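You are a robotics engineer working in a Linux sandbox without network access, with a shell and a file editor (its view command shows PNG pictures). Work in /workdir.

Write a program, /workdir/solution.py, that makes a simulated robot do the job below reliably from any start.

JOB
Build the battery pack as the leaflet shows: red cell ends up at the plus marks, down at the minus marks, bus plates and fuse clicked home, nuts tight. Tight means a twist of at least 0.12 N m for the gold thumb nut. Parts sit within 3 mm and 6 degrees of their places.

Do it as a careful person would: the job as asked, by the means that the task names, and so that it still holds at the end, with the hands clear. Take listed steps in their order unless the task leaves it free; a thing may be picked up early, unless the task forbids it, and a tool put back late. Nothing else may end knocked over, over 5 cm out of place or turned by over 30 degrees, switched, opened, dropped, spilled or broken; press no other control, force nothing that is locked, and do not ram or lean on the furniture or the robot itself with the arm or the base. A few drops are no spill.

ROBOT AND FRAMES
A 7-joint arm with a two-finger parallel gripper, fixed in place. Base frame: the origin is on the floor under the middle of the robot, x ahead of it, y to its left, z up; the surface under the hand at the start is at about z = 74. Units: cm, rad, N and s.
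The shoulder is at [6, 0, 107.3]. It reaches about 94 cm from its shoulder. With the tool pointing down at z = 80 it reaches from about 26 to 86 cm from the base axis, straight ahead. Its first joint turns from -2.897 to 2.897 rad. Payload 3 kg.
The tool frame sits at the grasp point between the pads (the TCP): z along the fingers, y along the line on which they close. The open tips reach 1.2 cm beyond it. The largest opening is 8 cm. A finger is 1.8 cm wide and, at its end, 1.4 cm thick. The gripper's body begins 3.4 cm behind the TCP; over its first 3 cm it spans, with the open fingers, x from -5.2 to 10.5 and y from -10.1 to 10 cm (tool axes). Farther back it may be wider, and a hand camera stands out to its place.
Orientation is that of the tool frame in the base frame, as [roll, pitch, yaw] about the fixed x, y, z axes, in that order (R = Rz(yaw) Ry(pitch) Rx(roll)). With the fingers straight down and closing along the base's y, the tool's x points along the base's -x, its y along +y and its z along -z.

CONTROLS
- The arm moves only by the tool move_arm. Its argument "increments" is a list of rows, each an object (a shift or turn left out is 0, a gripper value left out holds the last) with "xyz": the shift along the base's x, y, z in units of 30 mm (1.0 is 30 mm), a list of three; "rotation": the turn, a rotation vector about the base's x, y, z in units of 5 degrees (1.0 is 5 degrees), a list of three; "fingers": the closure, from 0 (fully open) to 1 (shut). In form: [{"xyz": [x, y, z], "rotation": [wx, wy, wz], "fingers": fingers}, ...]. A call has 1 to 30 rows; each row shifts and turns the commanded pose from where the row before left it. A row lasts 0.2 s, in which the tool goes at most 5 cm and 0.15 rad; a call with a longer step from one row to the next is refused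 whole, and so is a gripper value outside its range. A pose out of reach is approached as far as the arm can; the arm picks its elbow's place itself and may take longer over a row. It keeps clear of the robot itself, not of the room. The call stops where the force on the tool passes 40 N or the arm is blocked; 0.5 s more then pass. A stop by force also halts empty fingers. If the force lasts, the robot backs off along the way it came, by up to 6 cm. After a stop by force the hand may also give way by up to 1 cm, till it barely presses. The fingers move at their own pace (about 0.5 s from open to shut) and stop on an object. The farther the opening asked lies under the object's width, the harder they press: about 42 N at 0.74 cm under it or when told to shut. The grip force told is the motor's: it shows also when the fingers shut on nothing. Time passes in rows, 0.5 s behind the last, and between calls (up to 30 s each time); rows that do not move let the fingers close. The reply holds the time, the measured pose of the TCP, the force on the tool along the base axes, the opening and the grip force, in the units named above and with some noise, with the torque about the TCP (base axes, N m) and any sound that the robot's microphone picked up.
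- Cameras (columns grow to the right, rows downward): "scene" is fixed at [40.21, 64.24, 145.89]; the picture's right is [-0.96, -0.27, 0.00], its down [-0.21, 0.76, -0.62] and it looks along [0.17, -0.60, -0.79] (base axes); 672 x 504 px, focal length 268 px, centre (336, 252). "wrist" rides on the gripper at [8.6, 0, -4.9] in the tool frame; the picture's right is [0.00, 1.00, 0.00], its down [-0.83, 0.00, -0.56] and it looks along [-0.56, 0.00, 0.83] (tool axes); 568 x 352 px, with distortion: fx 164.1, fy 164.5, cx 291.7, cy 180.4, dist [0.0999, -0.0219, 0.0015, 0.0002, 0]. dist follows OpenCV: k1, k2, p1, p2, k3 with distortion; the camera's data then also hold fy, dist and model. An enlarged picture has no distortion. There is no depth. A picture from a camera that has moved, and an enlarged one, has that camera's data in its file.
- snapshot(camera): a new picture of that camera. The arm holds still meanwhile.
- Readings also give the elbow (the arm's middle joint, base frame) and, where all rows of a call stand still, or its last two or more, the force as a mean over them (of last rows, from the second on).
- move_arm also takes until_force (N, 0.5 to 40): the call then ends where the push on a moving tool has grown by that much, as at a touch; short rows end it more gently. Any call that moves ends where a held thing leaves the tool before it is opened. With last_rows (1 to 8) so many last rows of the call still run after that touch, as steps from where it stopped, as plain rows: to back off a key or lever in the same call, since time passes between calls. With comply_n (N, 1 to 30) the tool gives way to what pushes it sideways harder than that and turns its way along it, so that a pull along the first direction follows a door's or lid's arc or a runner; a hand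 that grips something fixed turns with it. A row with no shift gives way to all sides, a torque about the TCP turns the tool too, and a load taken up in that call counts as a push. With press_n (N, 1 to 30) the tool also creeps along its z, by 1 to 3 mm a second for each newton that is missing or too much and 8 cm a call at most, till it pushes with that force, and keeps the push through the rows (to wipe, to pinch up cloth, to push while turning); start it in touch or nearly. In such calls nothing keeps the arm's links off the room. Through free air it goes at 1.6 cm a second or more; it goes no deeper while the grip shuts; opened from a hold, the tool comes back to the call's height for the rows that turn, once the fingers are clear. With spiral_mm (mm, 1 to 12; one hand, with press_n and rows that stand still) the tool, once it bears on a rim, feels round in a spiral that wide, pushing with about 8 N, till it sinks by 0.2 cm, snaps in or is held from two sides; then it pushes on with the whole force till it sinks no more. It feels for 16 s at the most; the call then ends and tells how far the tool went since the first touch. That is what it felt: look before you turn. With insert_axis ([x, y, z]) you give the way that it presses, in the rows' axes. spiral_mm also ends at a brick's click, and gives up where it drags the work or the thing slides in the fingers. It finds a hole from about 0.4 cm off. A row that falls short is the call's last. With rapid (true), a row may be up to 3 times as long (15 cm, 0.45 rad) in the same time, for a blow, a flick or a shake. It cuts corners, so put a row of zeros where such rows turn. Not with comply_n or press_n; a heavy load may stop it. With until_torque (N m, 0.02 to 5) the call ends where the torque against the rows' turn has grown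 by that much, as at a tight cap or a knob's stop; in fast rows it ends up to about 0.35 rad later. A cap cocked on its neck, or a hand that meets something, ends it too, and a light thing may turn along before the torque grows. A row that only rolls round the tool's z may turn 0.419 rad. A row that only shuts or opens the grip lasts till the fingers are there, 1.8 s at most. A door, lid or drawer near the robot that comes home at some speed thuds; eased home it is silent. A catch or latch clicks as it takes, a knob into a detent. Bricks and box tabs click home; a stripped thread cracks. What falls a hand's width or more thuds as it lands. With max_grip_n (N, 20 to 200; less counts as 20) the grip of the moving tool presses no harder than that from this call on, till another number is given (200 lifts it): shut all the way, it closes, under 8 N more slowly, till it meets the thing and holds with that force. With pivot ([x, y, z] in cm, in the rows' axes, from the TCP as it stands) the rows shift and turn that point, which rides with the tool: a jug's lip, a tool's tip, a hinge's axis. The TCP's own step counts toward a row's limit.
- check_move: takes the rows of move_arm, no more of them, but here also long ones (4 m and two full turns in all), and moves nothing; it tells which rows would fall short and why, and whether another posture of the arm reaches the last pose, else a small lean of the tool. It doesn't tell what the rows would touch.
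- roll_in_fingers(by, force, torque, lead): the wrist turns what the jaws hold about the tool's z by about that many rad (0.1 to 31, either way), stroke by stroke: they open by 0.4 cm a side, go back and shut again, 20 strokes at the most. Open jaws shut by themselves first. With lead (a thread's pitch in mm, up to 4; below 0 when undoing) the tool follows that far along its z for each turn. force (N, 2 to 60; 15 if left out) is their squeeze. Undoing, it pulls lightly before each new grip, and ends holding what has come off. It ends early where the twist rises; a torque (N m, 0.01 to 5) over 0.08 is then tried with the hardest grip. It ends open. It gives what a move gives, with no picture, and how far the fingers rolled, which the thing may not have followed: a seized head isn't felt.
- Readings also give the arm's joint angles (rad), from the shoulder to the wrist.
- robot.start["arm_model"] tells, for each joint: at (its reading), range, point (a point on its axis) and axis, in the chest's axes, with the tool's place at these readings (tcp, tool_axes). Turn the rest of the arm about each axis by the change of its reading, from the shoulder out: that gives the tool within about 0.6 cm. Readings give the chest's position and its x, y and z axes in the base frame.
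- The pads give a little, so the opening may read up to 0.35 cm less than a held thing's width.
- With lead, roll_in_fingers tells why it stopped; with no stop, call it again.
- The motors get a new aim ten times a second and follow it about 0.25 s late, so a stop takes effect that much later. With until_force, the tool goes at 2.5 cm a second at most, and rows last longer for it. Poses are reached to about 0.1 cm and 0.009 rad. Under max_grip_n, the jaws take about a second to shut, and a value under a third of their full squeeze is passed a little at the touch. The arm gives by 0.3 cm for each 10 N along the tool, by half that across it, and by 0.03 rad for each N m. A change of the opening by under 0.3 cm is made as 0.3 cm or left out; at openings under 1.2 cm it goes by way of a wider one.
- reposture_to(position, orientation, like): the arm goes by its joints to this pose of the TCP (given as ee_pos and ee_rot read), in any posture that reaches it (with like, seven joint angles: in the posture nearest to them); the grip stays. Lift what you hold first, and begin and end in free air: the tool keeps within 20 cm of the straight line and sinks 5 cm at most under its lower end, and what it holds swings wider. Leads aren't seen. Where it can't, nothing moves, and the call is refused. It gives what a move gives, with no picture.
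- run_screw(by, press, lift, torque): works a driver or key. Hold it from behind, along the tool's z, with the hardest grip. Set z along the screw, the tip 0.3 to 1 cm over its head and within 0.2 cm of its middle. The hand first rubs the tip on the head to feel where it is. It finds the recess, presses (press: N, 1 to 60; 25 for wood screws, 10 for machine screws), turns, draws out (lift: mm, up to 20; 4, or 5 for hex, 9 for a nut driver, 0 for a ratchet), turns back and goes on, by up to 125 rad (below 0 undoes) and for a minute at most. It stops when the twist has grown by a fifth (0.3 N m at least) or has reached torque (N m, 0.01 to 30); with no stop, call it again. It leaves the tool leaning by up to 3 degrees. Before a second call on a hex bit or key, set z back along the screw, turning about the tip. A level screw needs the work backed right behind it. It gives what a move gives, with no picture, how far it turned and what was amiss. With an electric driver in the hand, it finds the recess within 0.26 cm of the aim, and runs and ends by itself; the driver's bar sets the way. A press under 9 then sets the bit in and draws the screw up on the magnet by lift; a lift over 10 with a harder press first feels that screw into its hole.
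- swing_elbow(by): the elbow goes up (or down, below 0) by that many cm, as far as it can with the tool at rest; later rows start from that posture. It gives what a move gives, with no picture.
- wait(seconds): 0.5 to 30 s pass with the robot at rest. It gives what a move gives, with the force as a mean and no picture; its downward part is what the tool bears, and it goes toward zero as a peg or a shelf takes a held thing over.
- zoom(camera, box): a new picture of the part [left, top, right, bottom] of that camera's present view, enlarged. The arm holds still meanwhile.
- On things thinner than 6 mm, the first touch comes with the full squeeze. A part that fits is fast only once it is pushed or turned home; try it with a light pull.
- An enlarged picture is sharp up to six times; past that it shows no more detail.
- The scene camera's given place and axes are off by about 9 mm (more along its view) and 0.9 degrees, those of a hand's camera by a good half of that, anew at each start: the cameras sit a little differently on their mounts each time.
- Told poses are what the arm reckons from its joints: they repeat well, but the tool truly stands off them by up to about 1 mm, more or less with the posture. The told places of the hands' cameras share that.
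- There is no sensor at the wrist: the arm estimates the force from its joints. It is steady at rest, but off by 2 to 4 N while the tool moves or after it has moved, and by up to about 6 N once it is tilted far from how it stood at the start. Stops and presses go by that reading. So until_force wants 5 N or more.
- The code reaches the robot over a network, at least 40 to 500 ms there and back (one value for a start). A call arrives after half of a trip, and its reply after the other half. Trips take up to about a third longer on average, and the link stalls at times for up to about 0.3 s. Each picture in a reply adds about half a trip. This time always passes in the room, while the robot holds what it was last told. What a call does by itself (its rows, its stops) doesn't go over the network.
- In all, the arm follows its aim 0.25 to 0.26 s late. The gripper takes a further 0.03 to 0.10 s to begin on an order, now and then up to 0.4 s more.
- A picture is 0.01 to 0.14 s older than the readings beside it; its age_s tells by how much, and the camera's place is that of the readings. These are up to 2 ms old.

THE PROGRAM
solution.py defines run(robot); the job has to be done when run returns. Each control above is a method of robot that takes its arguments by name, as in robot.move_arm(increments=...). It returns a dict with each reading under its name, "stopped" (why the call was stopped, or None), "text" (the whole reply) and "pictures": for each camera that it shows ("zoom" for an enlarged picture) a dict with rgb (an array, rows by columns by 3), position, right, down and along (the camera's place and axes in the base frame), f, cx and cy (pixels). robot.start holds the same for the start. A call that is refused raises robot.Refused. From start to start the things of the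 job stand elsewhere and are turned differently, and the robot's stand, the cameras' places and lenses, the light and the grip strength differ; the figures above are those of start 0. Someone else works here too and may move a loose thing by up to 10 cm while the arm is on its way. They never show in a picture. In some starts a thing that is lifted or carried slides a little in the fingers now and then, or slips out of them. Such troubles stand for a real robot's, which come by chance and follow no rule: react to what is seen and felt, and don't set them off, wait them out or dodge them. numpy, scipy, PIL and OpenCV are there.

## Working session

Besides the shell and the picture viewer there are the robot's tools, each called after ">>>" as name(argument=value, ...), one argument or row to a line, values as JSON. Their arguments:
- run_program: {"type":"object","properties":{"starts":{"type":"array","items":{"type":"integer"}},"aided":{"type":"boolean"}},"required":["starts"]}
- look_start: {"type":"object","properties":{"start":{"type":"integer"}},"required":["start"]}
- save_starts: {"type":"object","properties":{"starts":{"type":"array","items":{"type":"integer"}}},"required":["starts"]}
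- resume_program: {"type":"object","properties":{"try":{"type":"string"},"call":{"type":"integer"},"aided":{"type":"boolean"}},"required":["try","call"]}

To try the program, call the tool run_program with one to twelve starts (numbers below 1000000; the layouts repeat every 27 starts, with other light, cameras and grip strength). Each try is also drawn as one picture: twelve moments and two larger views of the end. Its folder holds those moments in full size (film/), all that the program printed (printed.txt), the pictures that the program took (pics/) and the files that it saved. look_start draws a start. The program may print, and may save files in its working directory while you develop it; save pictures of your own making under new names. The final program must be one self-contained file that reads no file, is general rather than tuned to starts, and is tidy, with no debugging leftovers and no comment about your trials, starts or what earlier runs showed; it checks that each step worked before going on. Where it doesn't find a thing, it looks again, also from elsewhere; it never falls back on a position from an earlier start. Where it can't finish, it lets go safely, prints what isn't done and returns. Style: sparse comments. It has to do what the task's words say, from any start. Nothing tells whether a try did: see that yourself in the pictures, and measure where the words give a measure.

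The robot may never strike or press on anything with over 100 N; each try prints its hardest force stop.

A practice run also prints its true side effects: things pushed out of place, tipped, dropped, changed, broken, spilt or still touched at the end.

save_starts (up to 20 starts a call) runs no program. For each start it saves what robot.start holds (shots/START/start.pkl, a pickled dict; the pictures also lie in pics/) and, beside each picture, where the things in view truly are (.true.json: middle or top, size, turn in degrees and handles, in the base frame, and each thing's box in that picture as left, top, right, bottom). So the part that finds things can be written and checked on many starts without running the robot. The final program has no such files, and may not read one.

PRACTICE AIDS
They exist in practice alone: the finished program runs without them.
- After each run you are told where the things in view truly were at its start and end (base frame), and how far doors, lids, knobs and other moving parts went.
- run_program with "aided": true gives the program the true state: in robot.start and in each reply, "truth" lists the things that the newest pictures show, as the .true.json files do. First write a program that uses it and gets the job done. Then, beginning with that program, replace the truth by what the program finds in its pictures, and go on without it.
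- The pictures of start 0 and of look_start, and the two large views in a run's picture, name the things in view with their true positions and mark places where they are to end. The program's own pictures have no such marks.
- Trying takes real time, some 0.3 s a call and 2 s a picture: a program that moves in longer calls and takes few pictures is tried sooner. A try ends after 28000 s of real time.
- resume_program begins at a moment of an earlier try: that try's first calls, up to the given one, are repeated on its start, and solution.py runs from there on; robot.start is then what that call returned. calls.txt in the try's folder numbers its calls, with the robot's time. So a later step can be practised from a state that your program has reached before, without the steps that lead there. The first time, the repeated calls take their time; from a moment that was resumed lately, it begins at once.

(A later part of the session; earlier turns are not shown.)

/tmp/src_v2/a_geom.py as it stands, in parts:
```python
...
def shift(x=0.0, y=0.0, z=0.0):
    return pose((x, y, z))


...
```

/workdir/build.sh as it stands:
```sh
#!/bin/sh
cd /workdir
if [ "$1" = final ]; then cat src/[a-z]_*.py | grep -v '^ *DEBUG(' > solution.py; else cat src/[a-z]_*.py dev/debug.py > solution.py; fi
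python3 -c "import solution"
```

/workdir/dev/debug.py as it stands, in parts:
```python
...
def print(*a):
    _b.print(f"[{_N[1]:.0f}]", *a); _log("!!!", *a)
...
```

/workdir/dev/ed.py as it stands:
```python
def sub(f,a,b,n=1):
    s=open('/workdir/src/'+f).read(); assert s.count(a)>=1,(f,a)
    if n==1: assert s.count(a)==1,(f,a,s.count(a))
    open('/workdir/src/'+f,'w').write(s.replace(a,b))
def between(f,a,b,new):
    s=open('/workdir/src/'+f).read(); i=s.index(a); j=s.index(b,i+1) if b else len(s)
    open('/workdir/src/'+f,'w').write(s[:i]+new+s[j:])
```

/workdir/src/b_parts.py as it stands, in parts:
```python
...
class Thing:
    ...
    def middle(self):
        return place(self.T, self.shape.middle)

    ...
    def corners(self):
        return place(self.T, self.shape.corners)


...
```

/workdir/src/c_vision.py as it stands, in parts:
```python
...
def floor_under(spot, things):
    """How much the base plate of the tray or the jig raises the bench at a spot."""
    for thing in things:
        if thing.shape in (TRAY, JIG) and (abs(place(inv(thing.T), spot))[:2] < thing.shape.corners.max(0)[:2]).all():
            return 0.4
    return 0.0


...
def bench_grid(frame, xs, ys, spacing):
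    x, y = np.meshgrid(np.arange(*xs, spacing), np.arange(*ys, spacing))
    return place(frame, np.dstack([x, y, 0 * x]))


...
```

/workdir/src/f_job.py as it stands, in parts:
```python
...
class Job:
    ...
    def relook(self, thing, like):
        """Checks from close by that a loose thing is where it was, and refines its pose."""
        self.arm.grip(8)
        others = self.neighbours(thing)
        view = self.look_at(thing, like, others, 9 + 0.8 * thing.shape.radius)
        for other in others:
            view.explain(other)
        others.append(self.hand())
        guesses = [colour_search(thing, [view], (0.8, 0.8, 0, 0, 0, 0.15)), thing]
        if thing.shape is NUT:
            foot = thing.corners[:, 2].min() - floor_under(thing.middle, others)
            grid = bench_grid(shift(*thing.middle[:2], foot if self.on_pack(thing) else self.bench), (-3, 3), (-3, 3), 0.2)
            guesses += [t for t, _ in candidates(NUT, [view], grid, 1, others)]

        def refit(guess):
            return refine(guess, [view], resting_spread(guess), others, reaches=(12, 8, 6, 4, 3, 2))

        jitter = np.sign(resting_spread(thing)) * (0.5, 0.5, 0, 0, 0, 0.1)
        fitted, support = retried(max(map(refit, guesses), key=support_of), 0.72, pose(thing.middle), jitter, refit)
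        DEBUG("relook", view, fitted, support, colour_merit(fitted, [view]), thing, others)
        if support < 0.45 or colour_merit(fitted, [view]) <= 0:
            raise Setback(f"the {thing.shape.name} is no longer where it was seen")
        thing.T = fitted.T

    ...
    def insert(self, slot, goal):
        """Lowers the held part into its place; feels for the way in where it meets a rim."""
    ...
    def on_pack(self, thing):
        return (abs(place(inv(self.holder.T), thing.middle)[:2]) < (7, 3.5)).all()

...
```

```bash
cd /workdir; python3 - <<'E'
import sys; sys.path.insert(0,'dev')
from ed import *
sub('f_job.py','''            foot = thing.corners[:, 2].min() - floor_under(thing.middle, others)
            grid = bench_grid(shift(*thing.middle[:2], foot if self.on_pack(thing) else self.bench), (-3, 3), (-3, 3), 0.2)
''','''            floor = thing.corners[:, 2].min() - floor_under(thing.middle, others) if self.on_pack(thing) else self.bench
            grid = bench_grid(shift(*thing.middle[:2], floor), (-3, 3), (-3, 3), 0.2)
''')
E
./build.sh; awk 'length>120' src/*.py; sleep 240; wc -l /tmp/h?.txt; pgrep -f t_held; cat > dev/hcmp.py <<'E'
import re,sys,numpy as np
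for f in sys.argv[1:]:
    D=[]
    for l in open(f):
        m=re.findall(r'was (\S+) now (\S+) (\[.*?\]) (\[.*?\])',l)
        if not m: print(l.strip()[:200]); continue
        D+=[float(b)-float(a) for a,b,_,_ in m]
        if any(abs(float(a)-float(b))>0.12 or abs(eval(d)[1])>0.17 and 'spacer' not in l for a,b,d,r in m): print(l.strip())
    print(f,len(D),np.percentile(D,[1,10,50,90,99]).round(2))
E
python3 dev/hcmp.py /tmp/h1.txt /tmp/h2.txt
```

```text
  334 /tmp/h1.txt
  178 /tmp/h2.txt
  512 total
016_start0 fuse L30 | d110 was 0.84 now 0.71 [-0.04, 0.09, -0.02] [0.0, 0.0, -0.0] | d111 was 0.65 now 0.64 [0.01, 0.0, 0.01] [0.0, 0.0, -0.0]
016_start5 bus plate L-10 | d052 was 0.83 now 0.84 [-0.04, 0.04, -0.04] [0.0, -2.0, 0.0] | d053 was 0.74 now 0.90 [0.03, 0.01, -0.01] [0.0, 1.0, 0.0]
016_start9 fuse L40 | d089 was 0.86 now 0.80 [0.31, 0.38, 0.17] [-9.0, 6.0, 9.0] | d090 was 0.97 now 0.97 [-0.01, 0.01, 0.29] [1.0, -12.0, 2.0]
017_start10 nut L-10 | d071 was 0.78 now 0.82 [-0.03, 0.06, -0.12] [0.0, -1.0, 0.0] | d072 was 0.76 now 0.89 [0.01, -0.0, 0.0] [-0.0, 0.0, -0.0]
017_start10 fuse L0 | d081 was 0.67 now 0.80 [0.1, -0.01, -0.28] [2.0, -4.0, 0.0] | d082 was 0.61 now 0.83 [0.01, 0.0, 0.0] [0.0, 0.0, -0.0]
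017_start30 bus plate L-0 | d049 was 0.85 now 0.85 [0.03, 0.03, -0.07] [0.0, -2.0, 0.0] | d050 was 0.78 now 0.93 [0.01, -0.0, -0.01] [0.0, 1.0, -0.0]
017_start30 fuse L47 | d083 was 0.9 now 0.76 [-0.01, -0.01, -0.01] [-0.0, 0.0, 0.0] | d084 was 0.87 now 0.78 [0.01, 0.0, 0.01] [0.0, -0.0, -0.0]
017_start6 nut L-0 | d102 was 1.0 now 0.87 [0.0, -0.02, -0.02] [0.0, 0.0, 0.0] | d103 was 0.95 now 0.97 [0.01, -0.0, -0.0] [0.0, 0.0, 0.0]
017_start6 fuse L52 | d116 was 0.9 now 0.68 [-0.0, 0.05, -0.0] [-0.0, 0.0, 0.0] | d117 was 0.91 now 0.90 [0.05, -0.01, -0.08] [-0.0, -8.0, -0.0]
017_start8 bus plate L10 | d070 was 0.87 now 0.72 [0.04, 0.1, 0.03] [-2.0, 2.0, 15.0] | d071 was 0.91 now 0.91 [-0.02, 0.0, 0.03] [-0.0, -1.0, 0.0]
017_start8 fuse L20 | d109 was 0.37 now 0.84 [-0.13, 0.19, -0.18] [1.0, 5.0, -9.0] | d110 was 0.4 now 0.78 [-0.0, 0.01, -0.0] [0.0, -0.0, -0.0]
018_start11 fuse L40 | d078 was 0.87 now 0.67 [-0.01, 0.0, -0.01] [-0.0, 0.0, 1.0] | d079 was 0.76 now 0.74 [0.03, 0.02, 0.02] [0.0, -0.0, -0.0]
018_start40 fuse L0 | d078 was 0.84 now 0.77 [-0.08, -0.01, -0.0] [0.0, -0.0, -0.0] | d079 was 0.81 now 0.69 [0.01, -0.06, 0.0] [-0.0, 0.0, 1.0]
019_start33 fuse L-10 | d080 was 0.83 now 0.88 [-0.07, 0.0, 0.01] [0.0, -0.0, 0.0] | d081 was 1.0 now 0.74 [0.0, -0.06, -0.0] [0.0, -0.0, 0.0]
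019_start33 fuse L47 | d084 was 0.83 now 0.80 [-0.03, -0.13, -0.04] [-0.0, 0.0, 0.0] | d085 was 0.85 now 0.70 [0.0, 0.01, 0.0] [0.0, -0.0, -0.0]
019_start35 fuse L47 | d104 was 0.78 now 0.58 [0.36, -0.07, -0.26] [-19.0, -14.0, 23.0]
019_start36 fuse L47 | d096 was 0.71 now 0.71 [0.56, 0.41, 0.26] [-8.0, -11.0, 20.0] | d097 was 0.79 now 0.78 [-0.04, -0.01, 0.04] [-0.0, 3.0, -0.0]
019_start36 fuse L52 | d107 was 0.93 now 0.90 [0.6, 0.55, 0.57] [-20.0, -5.0, 16.0] | d108 was 0.75 now 0.82 [-0.0, -0.0, -0.0] [0.0, 0.0, -0.0]
019_start62 fuse L47 | d093 was 0.75 now 0.91 [0.53, 0.55, 0.43] [-17.0, -3.0, 18.0] | d094 was 0.78 now 0.87 [-0.01, 0.01, -0.01] [-0.0, -0.0, 0.0]
020_start28 nut L-29 | d065 was 0.89 now 0.90 [-0.06, 0.18, -0.12] [-0.0, 0.0, -0.0] | d066 was 0.67 now 0.90 [0.01, 0.0, -0.0] [-0.0, 0.0, -0.0]
020_start31 fuse L0 | d074 was 0.69 now 0.70 [-0.09, -0.08, -0.0] [-0.0, -0.0, 0.0] | d075 was 0.93 now 0.71 [0.0, -0.05, -0.0] [0.0, 0.0, -1.0]
020_start31 fuse L47 | d078 was 0.75 now 0.91 [-0.05, 0.08, 0.01] [0.0, -4.0, -0.0] | d079 was 0.6 now 0.90 [-0.01, 0.01, -0.01] [-0.0, -0.0, 0.0]
020_start32 fuse L-0 | d074 was 0.76 now 0.74 [0.02, -0.02, -0.0] [-0.0, -0.0, -0.0] | d075 was 0.94 now 0.76 [-0.0, 0.01, 0.0] [0.0, 0.0, 0.0]
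020_start34 bus plate L-0 | d049 was 0.89 now 0.90 [-0.02, -0.02, -0.12] [0.0, -1.0, 0.0] | d050 was 0.79 now 0.95 [-0.0, -0.0, 0.01] [0.0, -0.0, -0.0]
020_start34 fuse L40 | d078 was 0.87 now 0.75 [-0.0, -0.09, -0.0] [0.0, 0.0, -0.0] | d079 was 0.77 now 0.63 [0.04, 0.02, 0.03] [1.0, 0.0, -1.0]
020_start37 fuse L0 | d074 was 0.74 now 0.83 [0.13, -0.03, -0.36] [1.0, -4.0, -0.0] | d075 was 0.64 now 0.81 [0.01, 0.0, 0.0] [0.0, 0.0, -0.0]
021_start37 fuse L-0 | d003 was 0.71 now 0.00 [0.0, -0.0, -0.0] [0.0, 0.0, -0.0] | d004 was 0.71 now 0.62 [-5.23, 0.63, 5.6] [23.0, 10.0, -21.0]
021_start37 fuse L-0 | d007 was 0.83 now 0.00 [0.0, 0.0, 0.0] [0.0, -0.0, 0.0] | d008 was 0.75 now 0.00 [0.0, 0.0, 0.0] [0.0, -0.0, 0.0]
022_start39 bus plate L0 | d078 was 0.91 now 0.90 [-0.03, -0.04, -0.05] [-0.0, -2.0, 0.0] | d079 was 0.76 now 0.93 [-0.0, 0.01, 0.0] [0.0, 0.0, -0.0]
022_start65 fuse L47 | d091 was 0.7 now 0.94 [-0.02, -0.02, -0.02] [-0.0, -0.0, 0.0] | d092 was 0.93 now 0.88 [0.01, -0.01, 0.01] [-0.0, -0.0, 0.0]
023_start55 spacer L0 | d003 was 1.0 now 0.80 [-20.06, 6.64, -4.08] [3.0, -18.0, -41.0]
023_start55 spacer L-0 | d010 was 0.99 now 0.64 [-8.35, 13.71, 22.61] [-22.0, 37.0, 30.0] | d011 was 0.99 now 0.57 [-4.34, 8.47, 16.39] [-11.0, -1.0, 3.0]
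023_start55 bus plate L-0 | d015 was 0.9 now 0.86 [6.98, 0.8, 7.41] [9.0, 8.0, -10.0]
024_start55 spacer L-0 | d003 was 1.0 now 0.63 [-19.95, 10.85, 9.63] [-17.0, -11.0, 61.0]
024_start55 spacer L0 | d010 was 1.0 now 0.67 [-11.1, 2.48, 1.43] [-6.0, -31.0, -3.0] | d011 was 0.99 now 0.55 [-6.29, 1.53, 4.78] [-36.0, -43.0, 29.0]
024_start55 bus plate L0 | d015 was 0.9 now 0.61 [0.42, 0.0, -0.09] [-0.0, 1.0, 0.0]
024_start55 bus plate L-0 | d024 was 0.87 now 0.50 [-0.02, -0.01, -0.13] [-0.0, -0.0, -0.0] | d025 was 0.82 now 0.52 [3.64, 0.4, -3.97] [0.0, 18.0, -0.0]
024_start55 bus plate L-0 | d029 was 0.87 now 0.00 [0.0, 0.0, 0.0] [0.0, -0.0, -0.0]
024_start55 bus plate L0 | d036 was 0.87 now 0.00 [0.0, -0.0, 0.0] [-0.0, 0.0, -0.0] | d037 was 0.85 now 0.69 [6.64, -2.99, 8.32] [0.0, 14.0, 0.0]
024_start55 lid L-0 | d041 was 0.98 now 0.00 [0.0, 0.0, 0.0] [-0.0, 0.0, -0.0]
025_start54 nut L0 | d003 was 0.91 now 0.00 [-0.0, 0.0, -0.0] [-0.0, -0.0, 0.0]
025_start54 nut L0 | d010 was 0.86 now 0.53 [-4.69, -0.16, -0.53] [0.0, -13.0, -0.0]
025_start54 nut L10 | d017 was 0.91 now 0.00 [0.0, 0.0, 0.0] [0.0, -0.0, -0.0]
025_start54 nut L-0 | d024 was 0.93 now 0.00 [0.0, 0.0, -0.0] [0.0, -0.0, 0.0]
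025_start54 nut L-0 | d031 was 0.91 now 0.54 [-5.63, 0.01, -3.8] [-0.0, -24.0, -0.0] | d032 was 0.91 now 0.72 [-5.05, -1.23, 1.26] [5.0, -19.0, 0.0]
025_start54 nut L-0 | d037 was 0.98 now 0.68 [-4.09, 0.64, 4.92] [5.0, -47.0, 2.0] | d038 was 0.97 now 0.75 [0.15, -1.34, 0.14] [5.0, -1.0, -1.0]
025_start54 nut L-0 | d042 was 0.8 now 0.00 [0.0, -0.0, 0.0] [0.0, 0.0, -0.0] | d043 was 0.9 now 0.00 [0.0, -0.0, 0.0] [0.0, 0.0, -0.0]
025_start54 fuse L-0 | d047 was 0.71 now 0.40 [0.47, 0.16, 1.05] [0.0, 2.0, 0.0]
025_start54 fuse L-0 | d051 was 0.57 now 0.00 [-0.0, 0.0, 0.0] [-0.0, 0.0, 0.0]
025_start54 fuse L-0 | d055 was 0.64 now 0.00 [-0.0, -0.0, 0.0] [0.0, -0.0, 0.0] | d056 was 0.74 now 0.00 [-0.0, -0.0, 0.0] [0.0, -0.0, 0.0]
031_start21 bus plate L0 | d066 was 0.84 now 0.98 [-0.08, 0.03, -0.12] [0.0, -1.0, -0.0] | d067 was 0.94 now 0.91 [-0.01, -0.03, -0.0] [-0.0, -1.0, -0.0]
031_start21 fuse L0 | d086 was 0.67 now 0.78 [0.01, 0.03, -0.0] [0.0, -0.0, -0.0] | d087 was 0.68 now 0.86 [-0.17, 0.0, 0.11] [0.0, -1.0, 0.0]
031_start26 nut L-20 | d098 was 0.71 now 0.94 [-0.04, 0.09, -0.12] [0.0, 0.0, 0.0] | d099 was 0.63 now 0.96 [-0.01, -0.0, 0.01] [0.0, -0.0, 0.0]
/tmp/h1.txt 644 [-0.85 -0.09  0.    0.06  0.23]
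020_start38 cell L0 | d029 was 0.82 now 0.94 [0.05, -0.04, -0.02] [-1.0, 1.0, 0.0] | d030 was 0.85 now 1.00 [0.0, -0.0, -0.0] [-0.0, 0.0, -0.0]
020_start38 cell L-0 | d034 was 0.85 now 0.92 [0.04, -0.05, -0.02] [-0.0, 1.0, -0.0] | d035 was 0.8 now 0.94 [0.0, 0.01, 0.0] [-0.0, 0.0, -0.0]
022_start39 cell L30 | d053 was 0.88 now 0.73 [0.09, -0.02, -0.05] [0.0, -6.0, 0.0] | d054 was 0.85 now 0.85 [-0.09, 0.02, 0.09] [1.0, -2.0, -1.0]
022_start39 cell L47 | d063 was 0.87 now 0.87 [-0.02, -0.02, 0.01] [0.0, -0.0, -0.0] | d064 was 1.0 now 0.85 [-0.01, 0.01, -0.0] [0.0, -0.0, 0.0]
026_start57 cell L0 | d003 was 0.92 now 0.00 [0.0, 0.0, 0.0] [-0.0, -0.0, -0.0]
026_start57 cell L0 | d010 was 0.98 now 0.00 [-0.0, 0.0, 0.0] [0.0, 0.0, -0.0] | d011 was 0.91 now 0.00 [0.0, 0.0, 0.0] [0.0, -0.0, -0.0]
026_start57 cell L-0 | d015 was 0.97 now 0.00 [0.0, 0.0, -0.0] [0.0, -0.0, 0.0]
026_start57 cell L0 | d022 was 0.87 now 0.00 [0.0, -0.0, 0.0] [-0.0, 0.0, -0.0] | d023 was 0.93 now 0.00 [-0.0, 0.0, 0.0] [-0.0, -0.0, 0.0]
026_start57 cell L-43 | d027 was 0.83 now 0.41 [2.56, -0.03, -5.87] [3.0, 8.0, -4.0]
026_start57 cell L-0 | d031 was 0.94 now 0.00 [0.0, -0.0, 0.0] [0.0, -0.0, -0.0] | d032 was 0.98 now 0.00 [-0.0, 0.0, 0.0] [0.0, -0.0, 0.0]
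026_start57 cell L-0 | d036 was 0.94 now 0.00 [0.0, 0.0, 0.0] [0.0, 0.0, 0.0] | d037 was 0.95 now 0.00 [0.0, 0.0, 0.0] [-0.0, -0.0, 0.0]
026_start57 cell L-43 | d041 was 0.86 now 0.66 [0.09, -0.08, -1.58] [-2.0, 8.0, 2.0]
026_start57 cell L0 | d045 was 0.96 now 0.00 [0.0, 0.0, 0.0] [0.0, -0.0, -0.0] | d046 was 1.0 now 0.00 [-0.0, 0.0, 0.0] [0.0, -0.0, 0.0]
026_start57 cell L0 | d050 was 0.91 now 0.00 [0.0, 0.0, 0.0] [0.0, -0.0, -0.0] | d051 was 0.89 now 0.00 [-0.0, -0.0, 0.0] [0.0, 0.0, 0.0]
026_start57 cell L-0 | d055 was 0.84 now 0.00 [0.0, 0.0, 0.0] [-0.0, -0.0, -0.0]
026_start57 cell L0 | d062 was 0.89 now 0.00 [0.0, -0.0, -0.0] [0.0, -0.0, -0.0] | d063 was 0.92 now 0.00 [-0.0, 0.0, 0.0] [0.0, -0.0, -0.0]
026_start57 cell L0 | d067 was 0.87 now 0.08 [0.88, -0.05, -1.35] [-0.0, 20.0, 0.0]
026_start57 cell L-0 | d074 was 0.84 now 0.63 [3.65, 0.01, -0.86] [0.0, 14.0, 0.0] | d075 was 0.9 now 0.00 [-0.0, 0.0, -0.0] [-0.0, -0.0, 0.0]
026_start57 cell L60 | d079 was 0.71 now 0.31 [-0.1, 0.39, -0.87] [17.0, 16.0, -19.0]
026_start57 cell L-0 | d083 was 0.59 now 0.00 [0.0, -0.0, -0.0] [0.0, -0.0, 0.0] | d084 was 0.7 now 0.67 [1.88, -0.16, 5.49] [3.0, 2.0, -0.0]
026_start57 cell L-0 | d088 was 0.87 now 0.00 [-0.0, 0.0, 0.0] [0.0, 0.0, -0.0] | d089 was 0.88 now 0.00 [-0.0, 0.0, -0.0] [0.0, -0.0, 0.0]
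026_start57 cell L-50 | d093 was 0.75 now 0.00 [0.0, 0.0, 0.0] [-0.0, -0.0, 0.0]
026_start57 cell L0 | d097 was 0.96 now 0.52 [-1.55, 2.22, -2.86] [-20.0, -14.0, -3.0] | d098 was 0.86 now 0.60 [-4.17, 3.19, 0.1] [-17.0, -7.0, -2.0]
026_start57 cell L0 | d102 was 0.8 now 0.00 [0.0, -0.0, 0.0] [-0.0, -0.0, 0.0] | d103 was 0.83 now 0.00 [0.0, -0.0, 0.0] [-0.0, -0.0, 0.0]
/tmp/h2.txt 344 [-0.97 -0.11  0.    0.06  0.12]
```

```bash
cd /workdir; ls; wc -l src/*.py; cat build.sh; ls dev; ls runs 2>/dev/null | tail -30
```

```text
base.py
build.sh
dev
log.txt
mont.py
pics
runs
shots
solution.py
src
start0
summ.py
table.txt
  128 src/a_geom.py
  175 src/b_parts.py
  451 src/c_vision.py
  291 src/d_plan.py
  134 src/e_arm.py
  756 src/f_job.py
 1935 total
#!/bin/sh
cd /workdir
if [ "$1" = final ]; then cat src/[a-z]_*.py | grep -v '^ *DEBUG(' > solution.py; else cat src/[a-z]_*.py dev/debug.py > solution.py; fi
python3 -c "import solution"
col.py
debug.py
dims.py
dr.py
dr.sh
ed.py
final_v1.py
final_v2.py
fit_holder.py
hcmp.py
hs.py
ins.py
ld.py
log.txt
mc.py
o.sh
odd.py
res.sh
rp.py
rs.sh
stat.py
t_21.py
t_bare.py
t_cell.py
t_col.py
t_col2.py
t_det.py
t_fuse.py
t_h.py
t_hand.py
t_held.py
t_nut.py
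t_one.py
t_plan.py
t_sup.py
t_sur.py
t_x.py
tri.py
tri2.py
tri3.py
vis0.py
020_start38
021_start37
022_start39
022_start54
022_start55
022_start57
022_start64
022_start65
023_start55
024_start55
025_start54
026_start57
027_start14
027_start15
027_start16
027_start17
027_start18
027_start19
027_start20
028_start18
029_start18
030_start21
030_start22
030_start23
030_start24
030_start25
030_start26
031_start21
031_start24
031_start26
```

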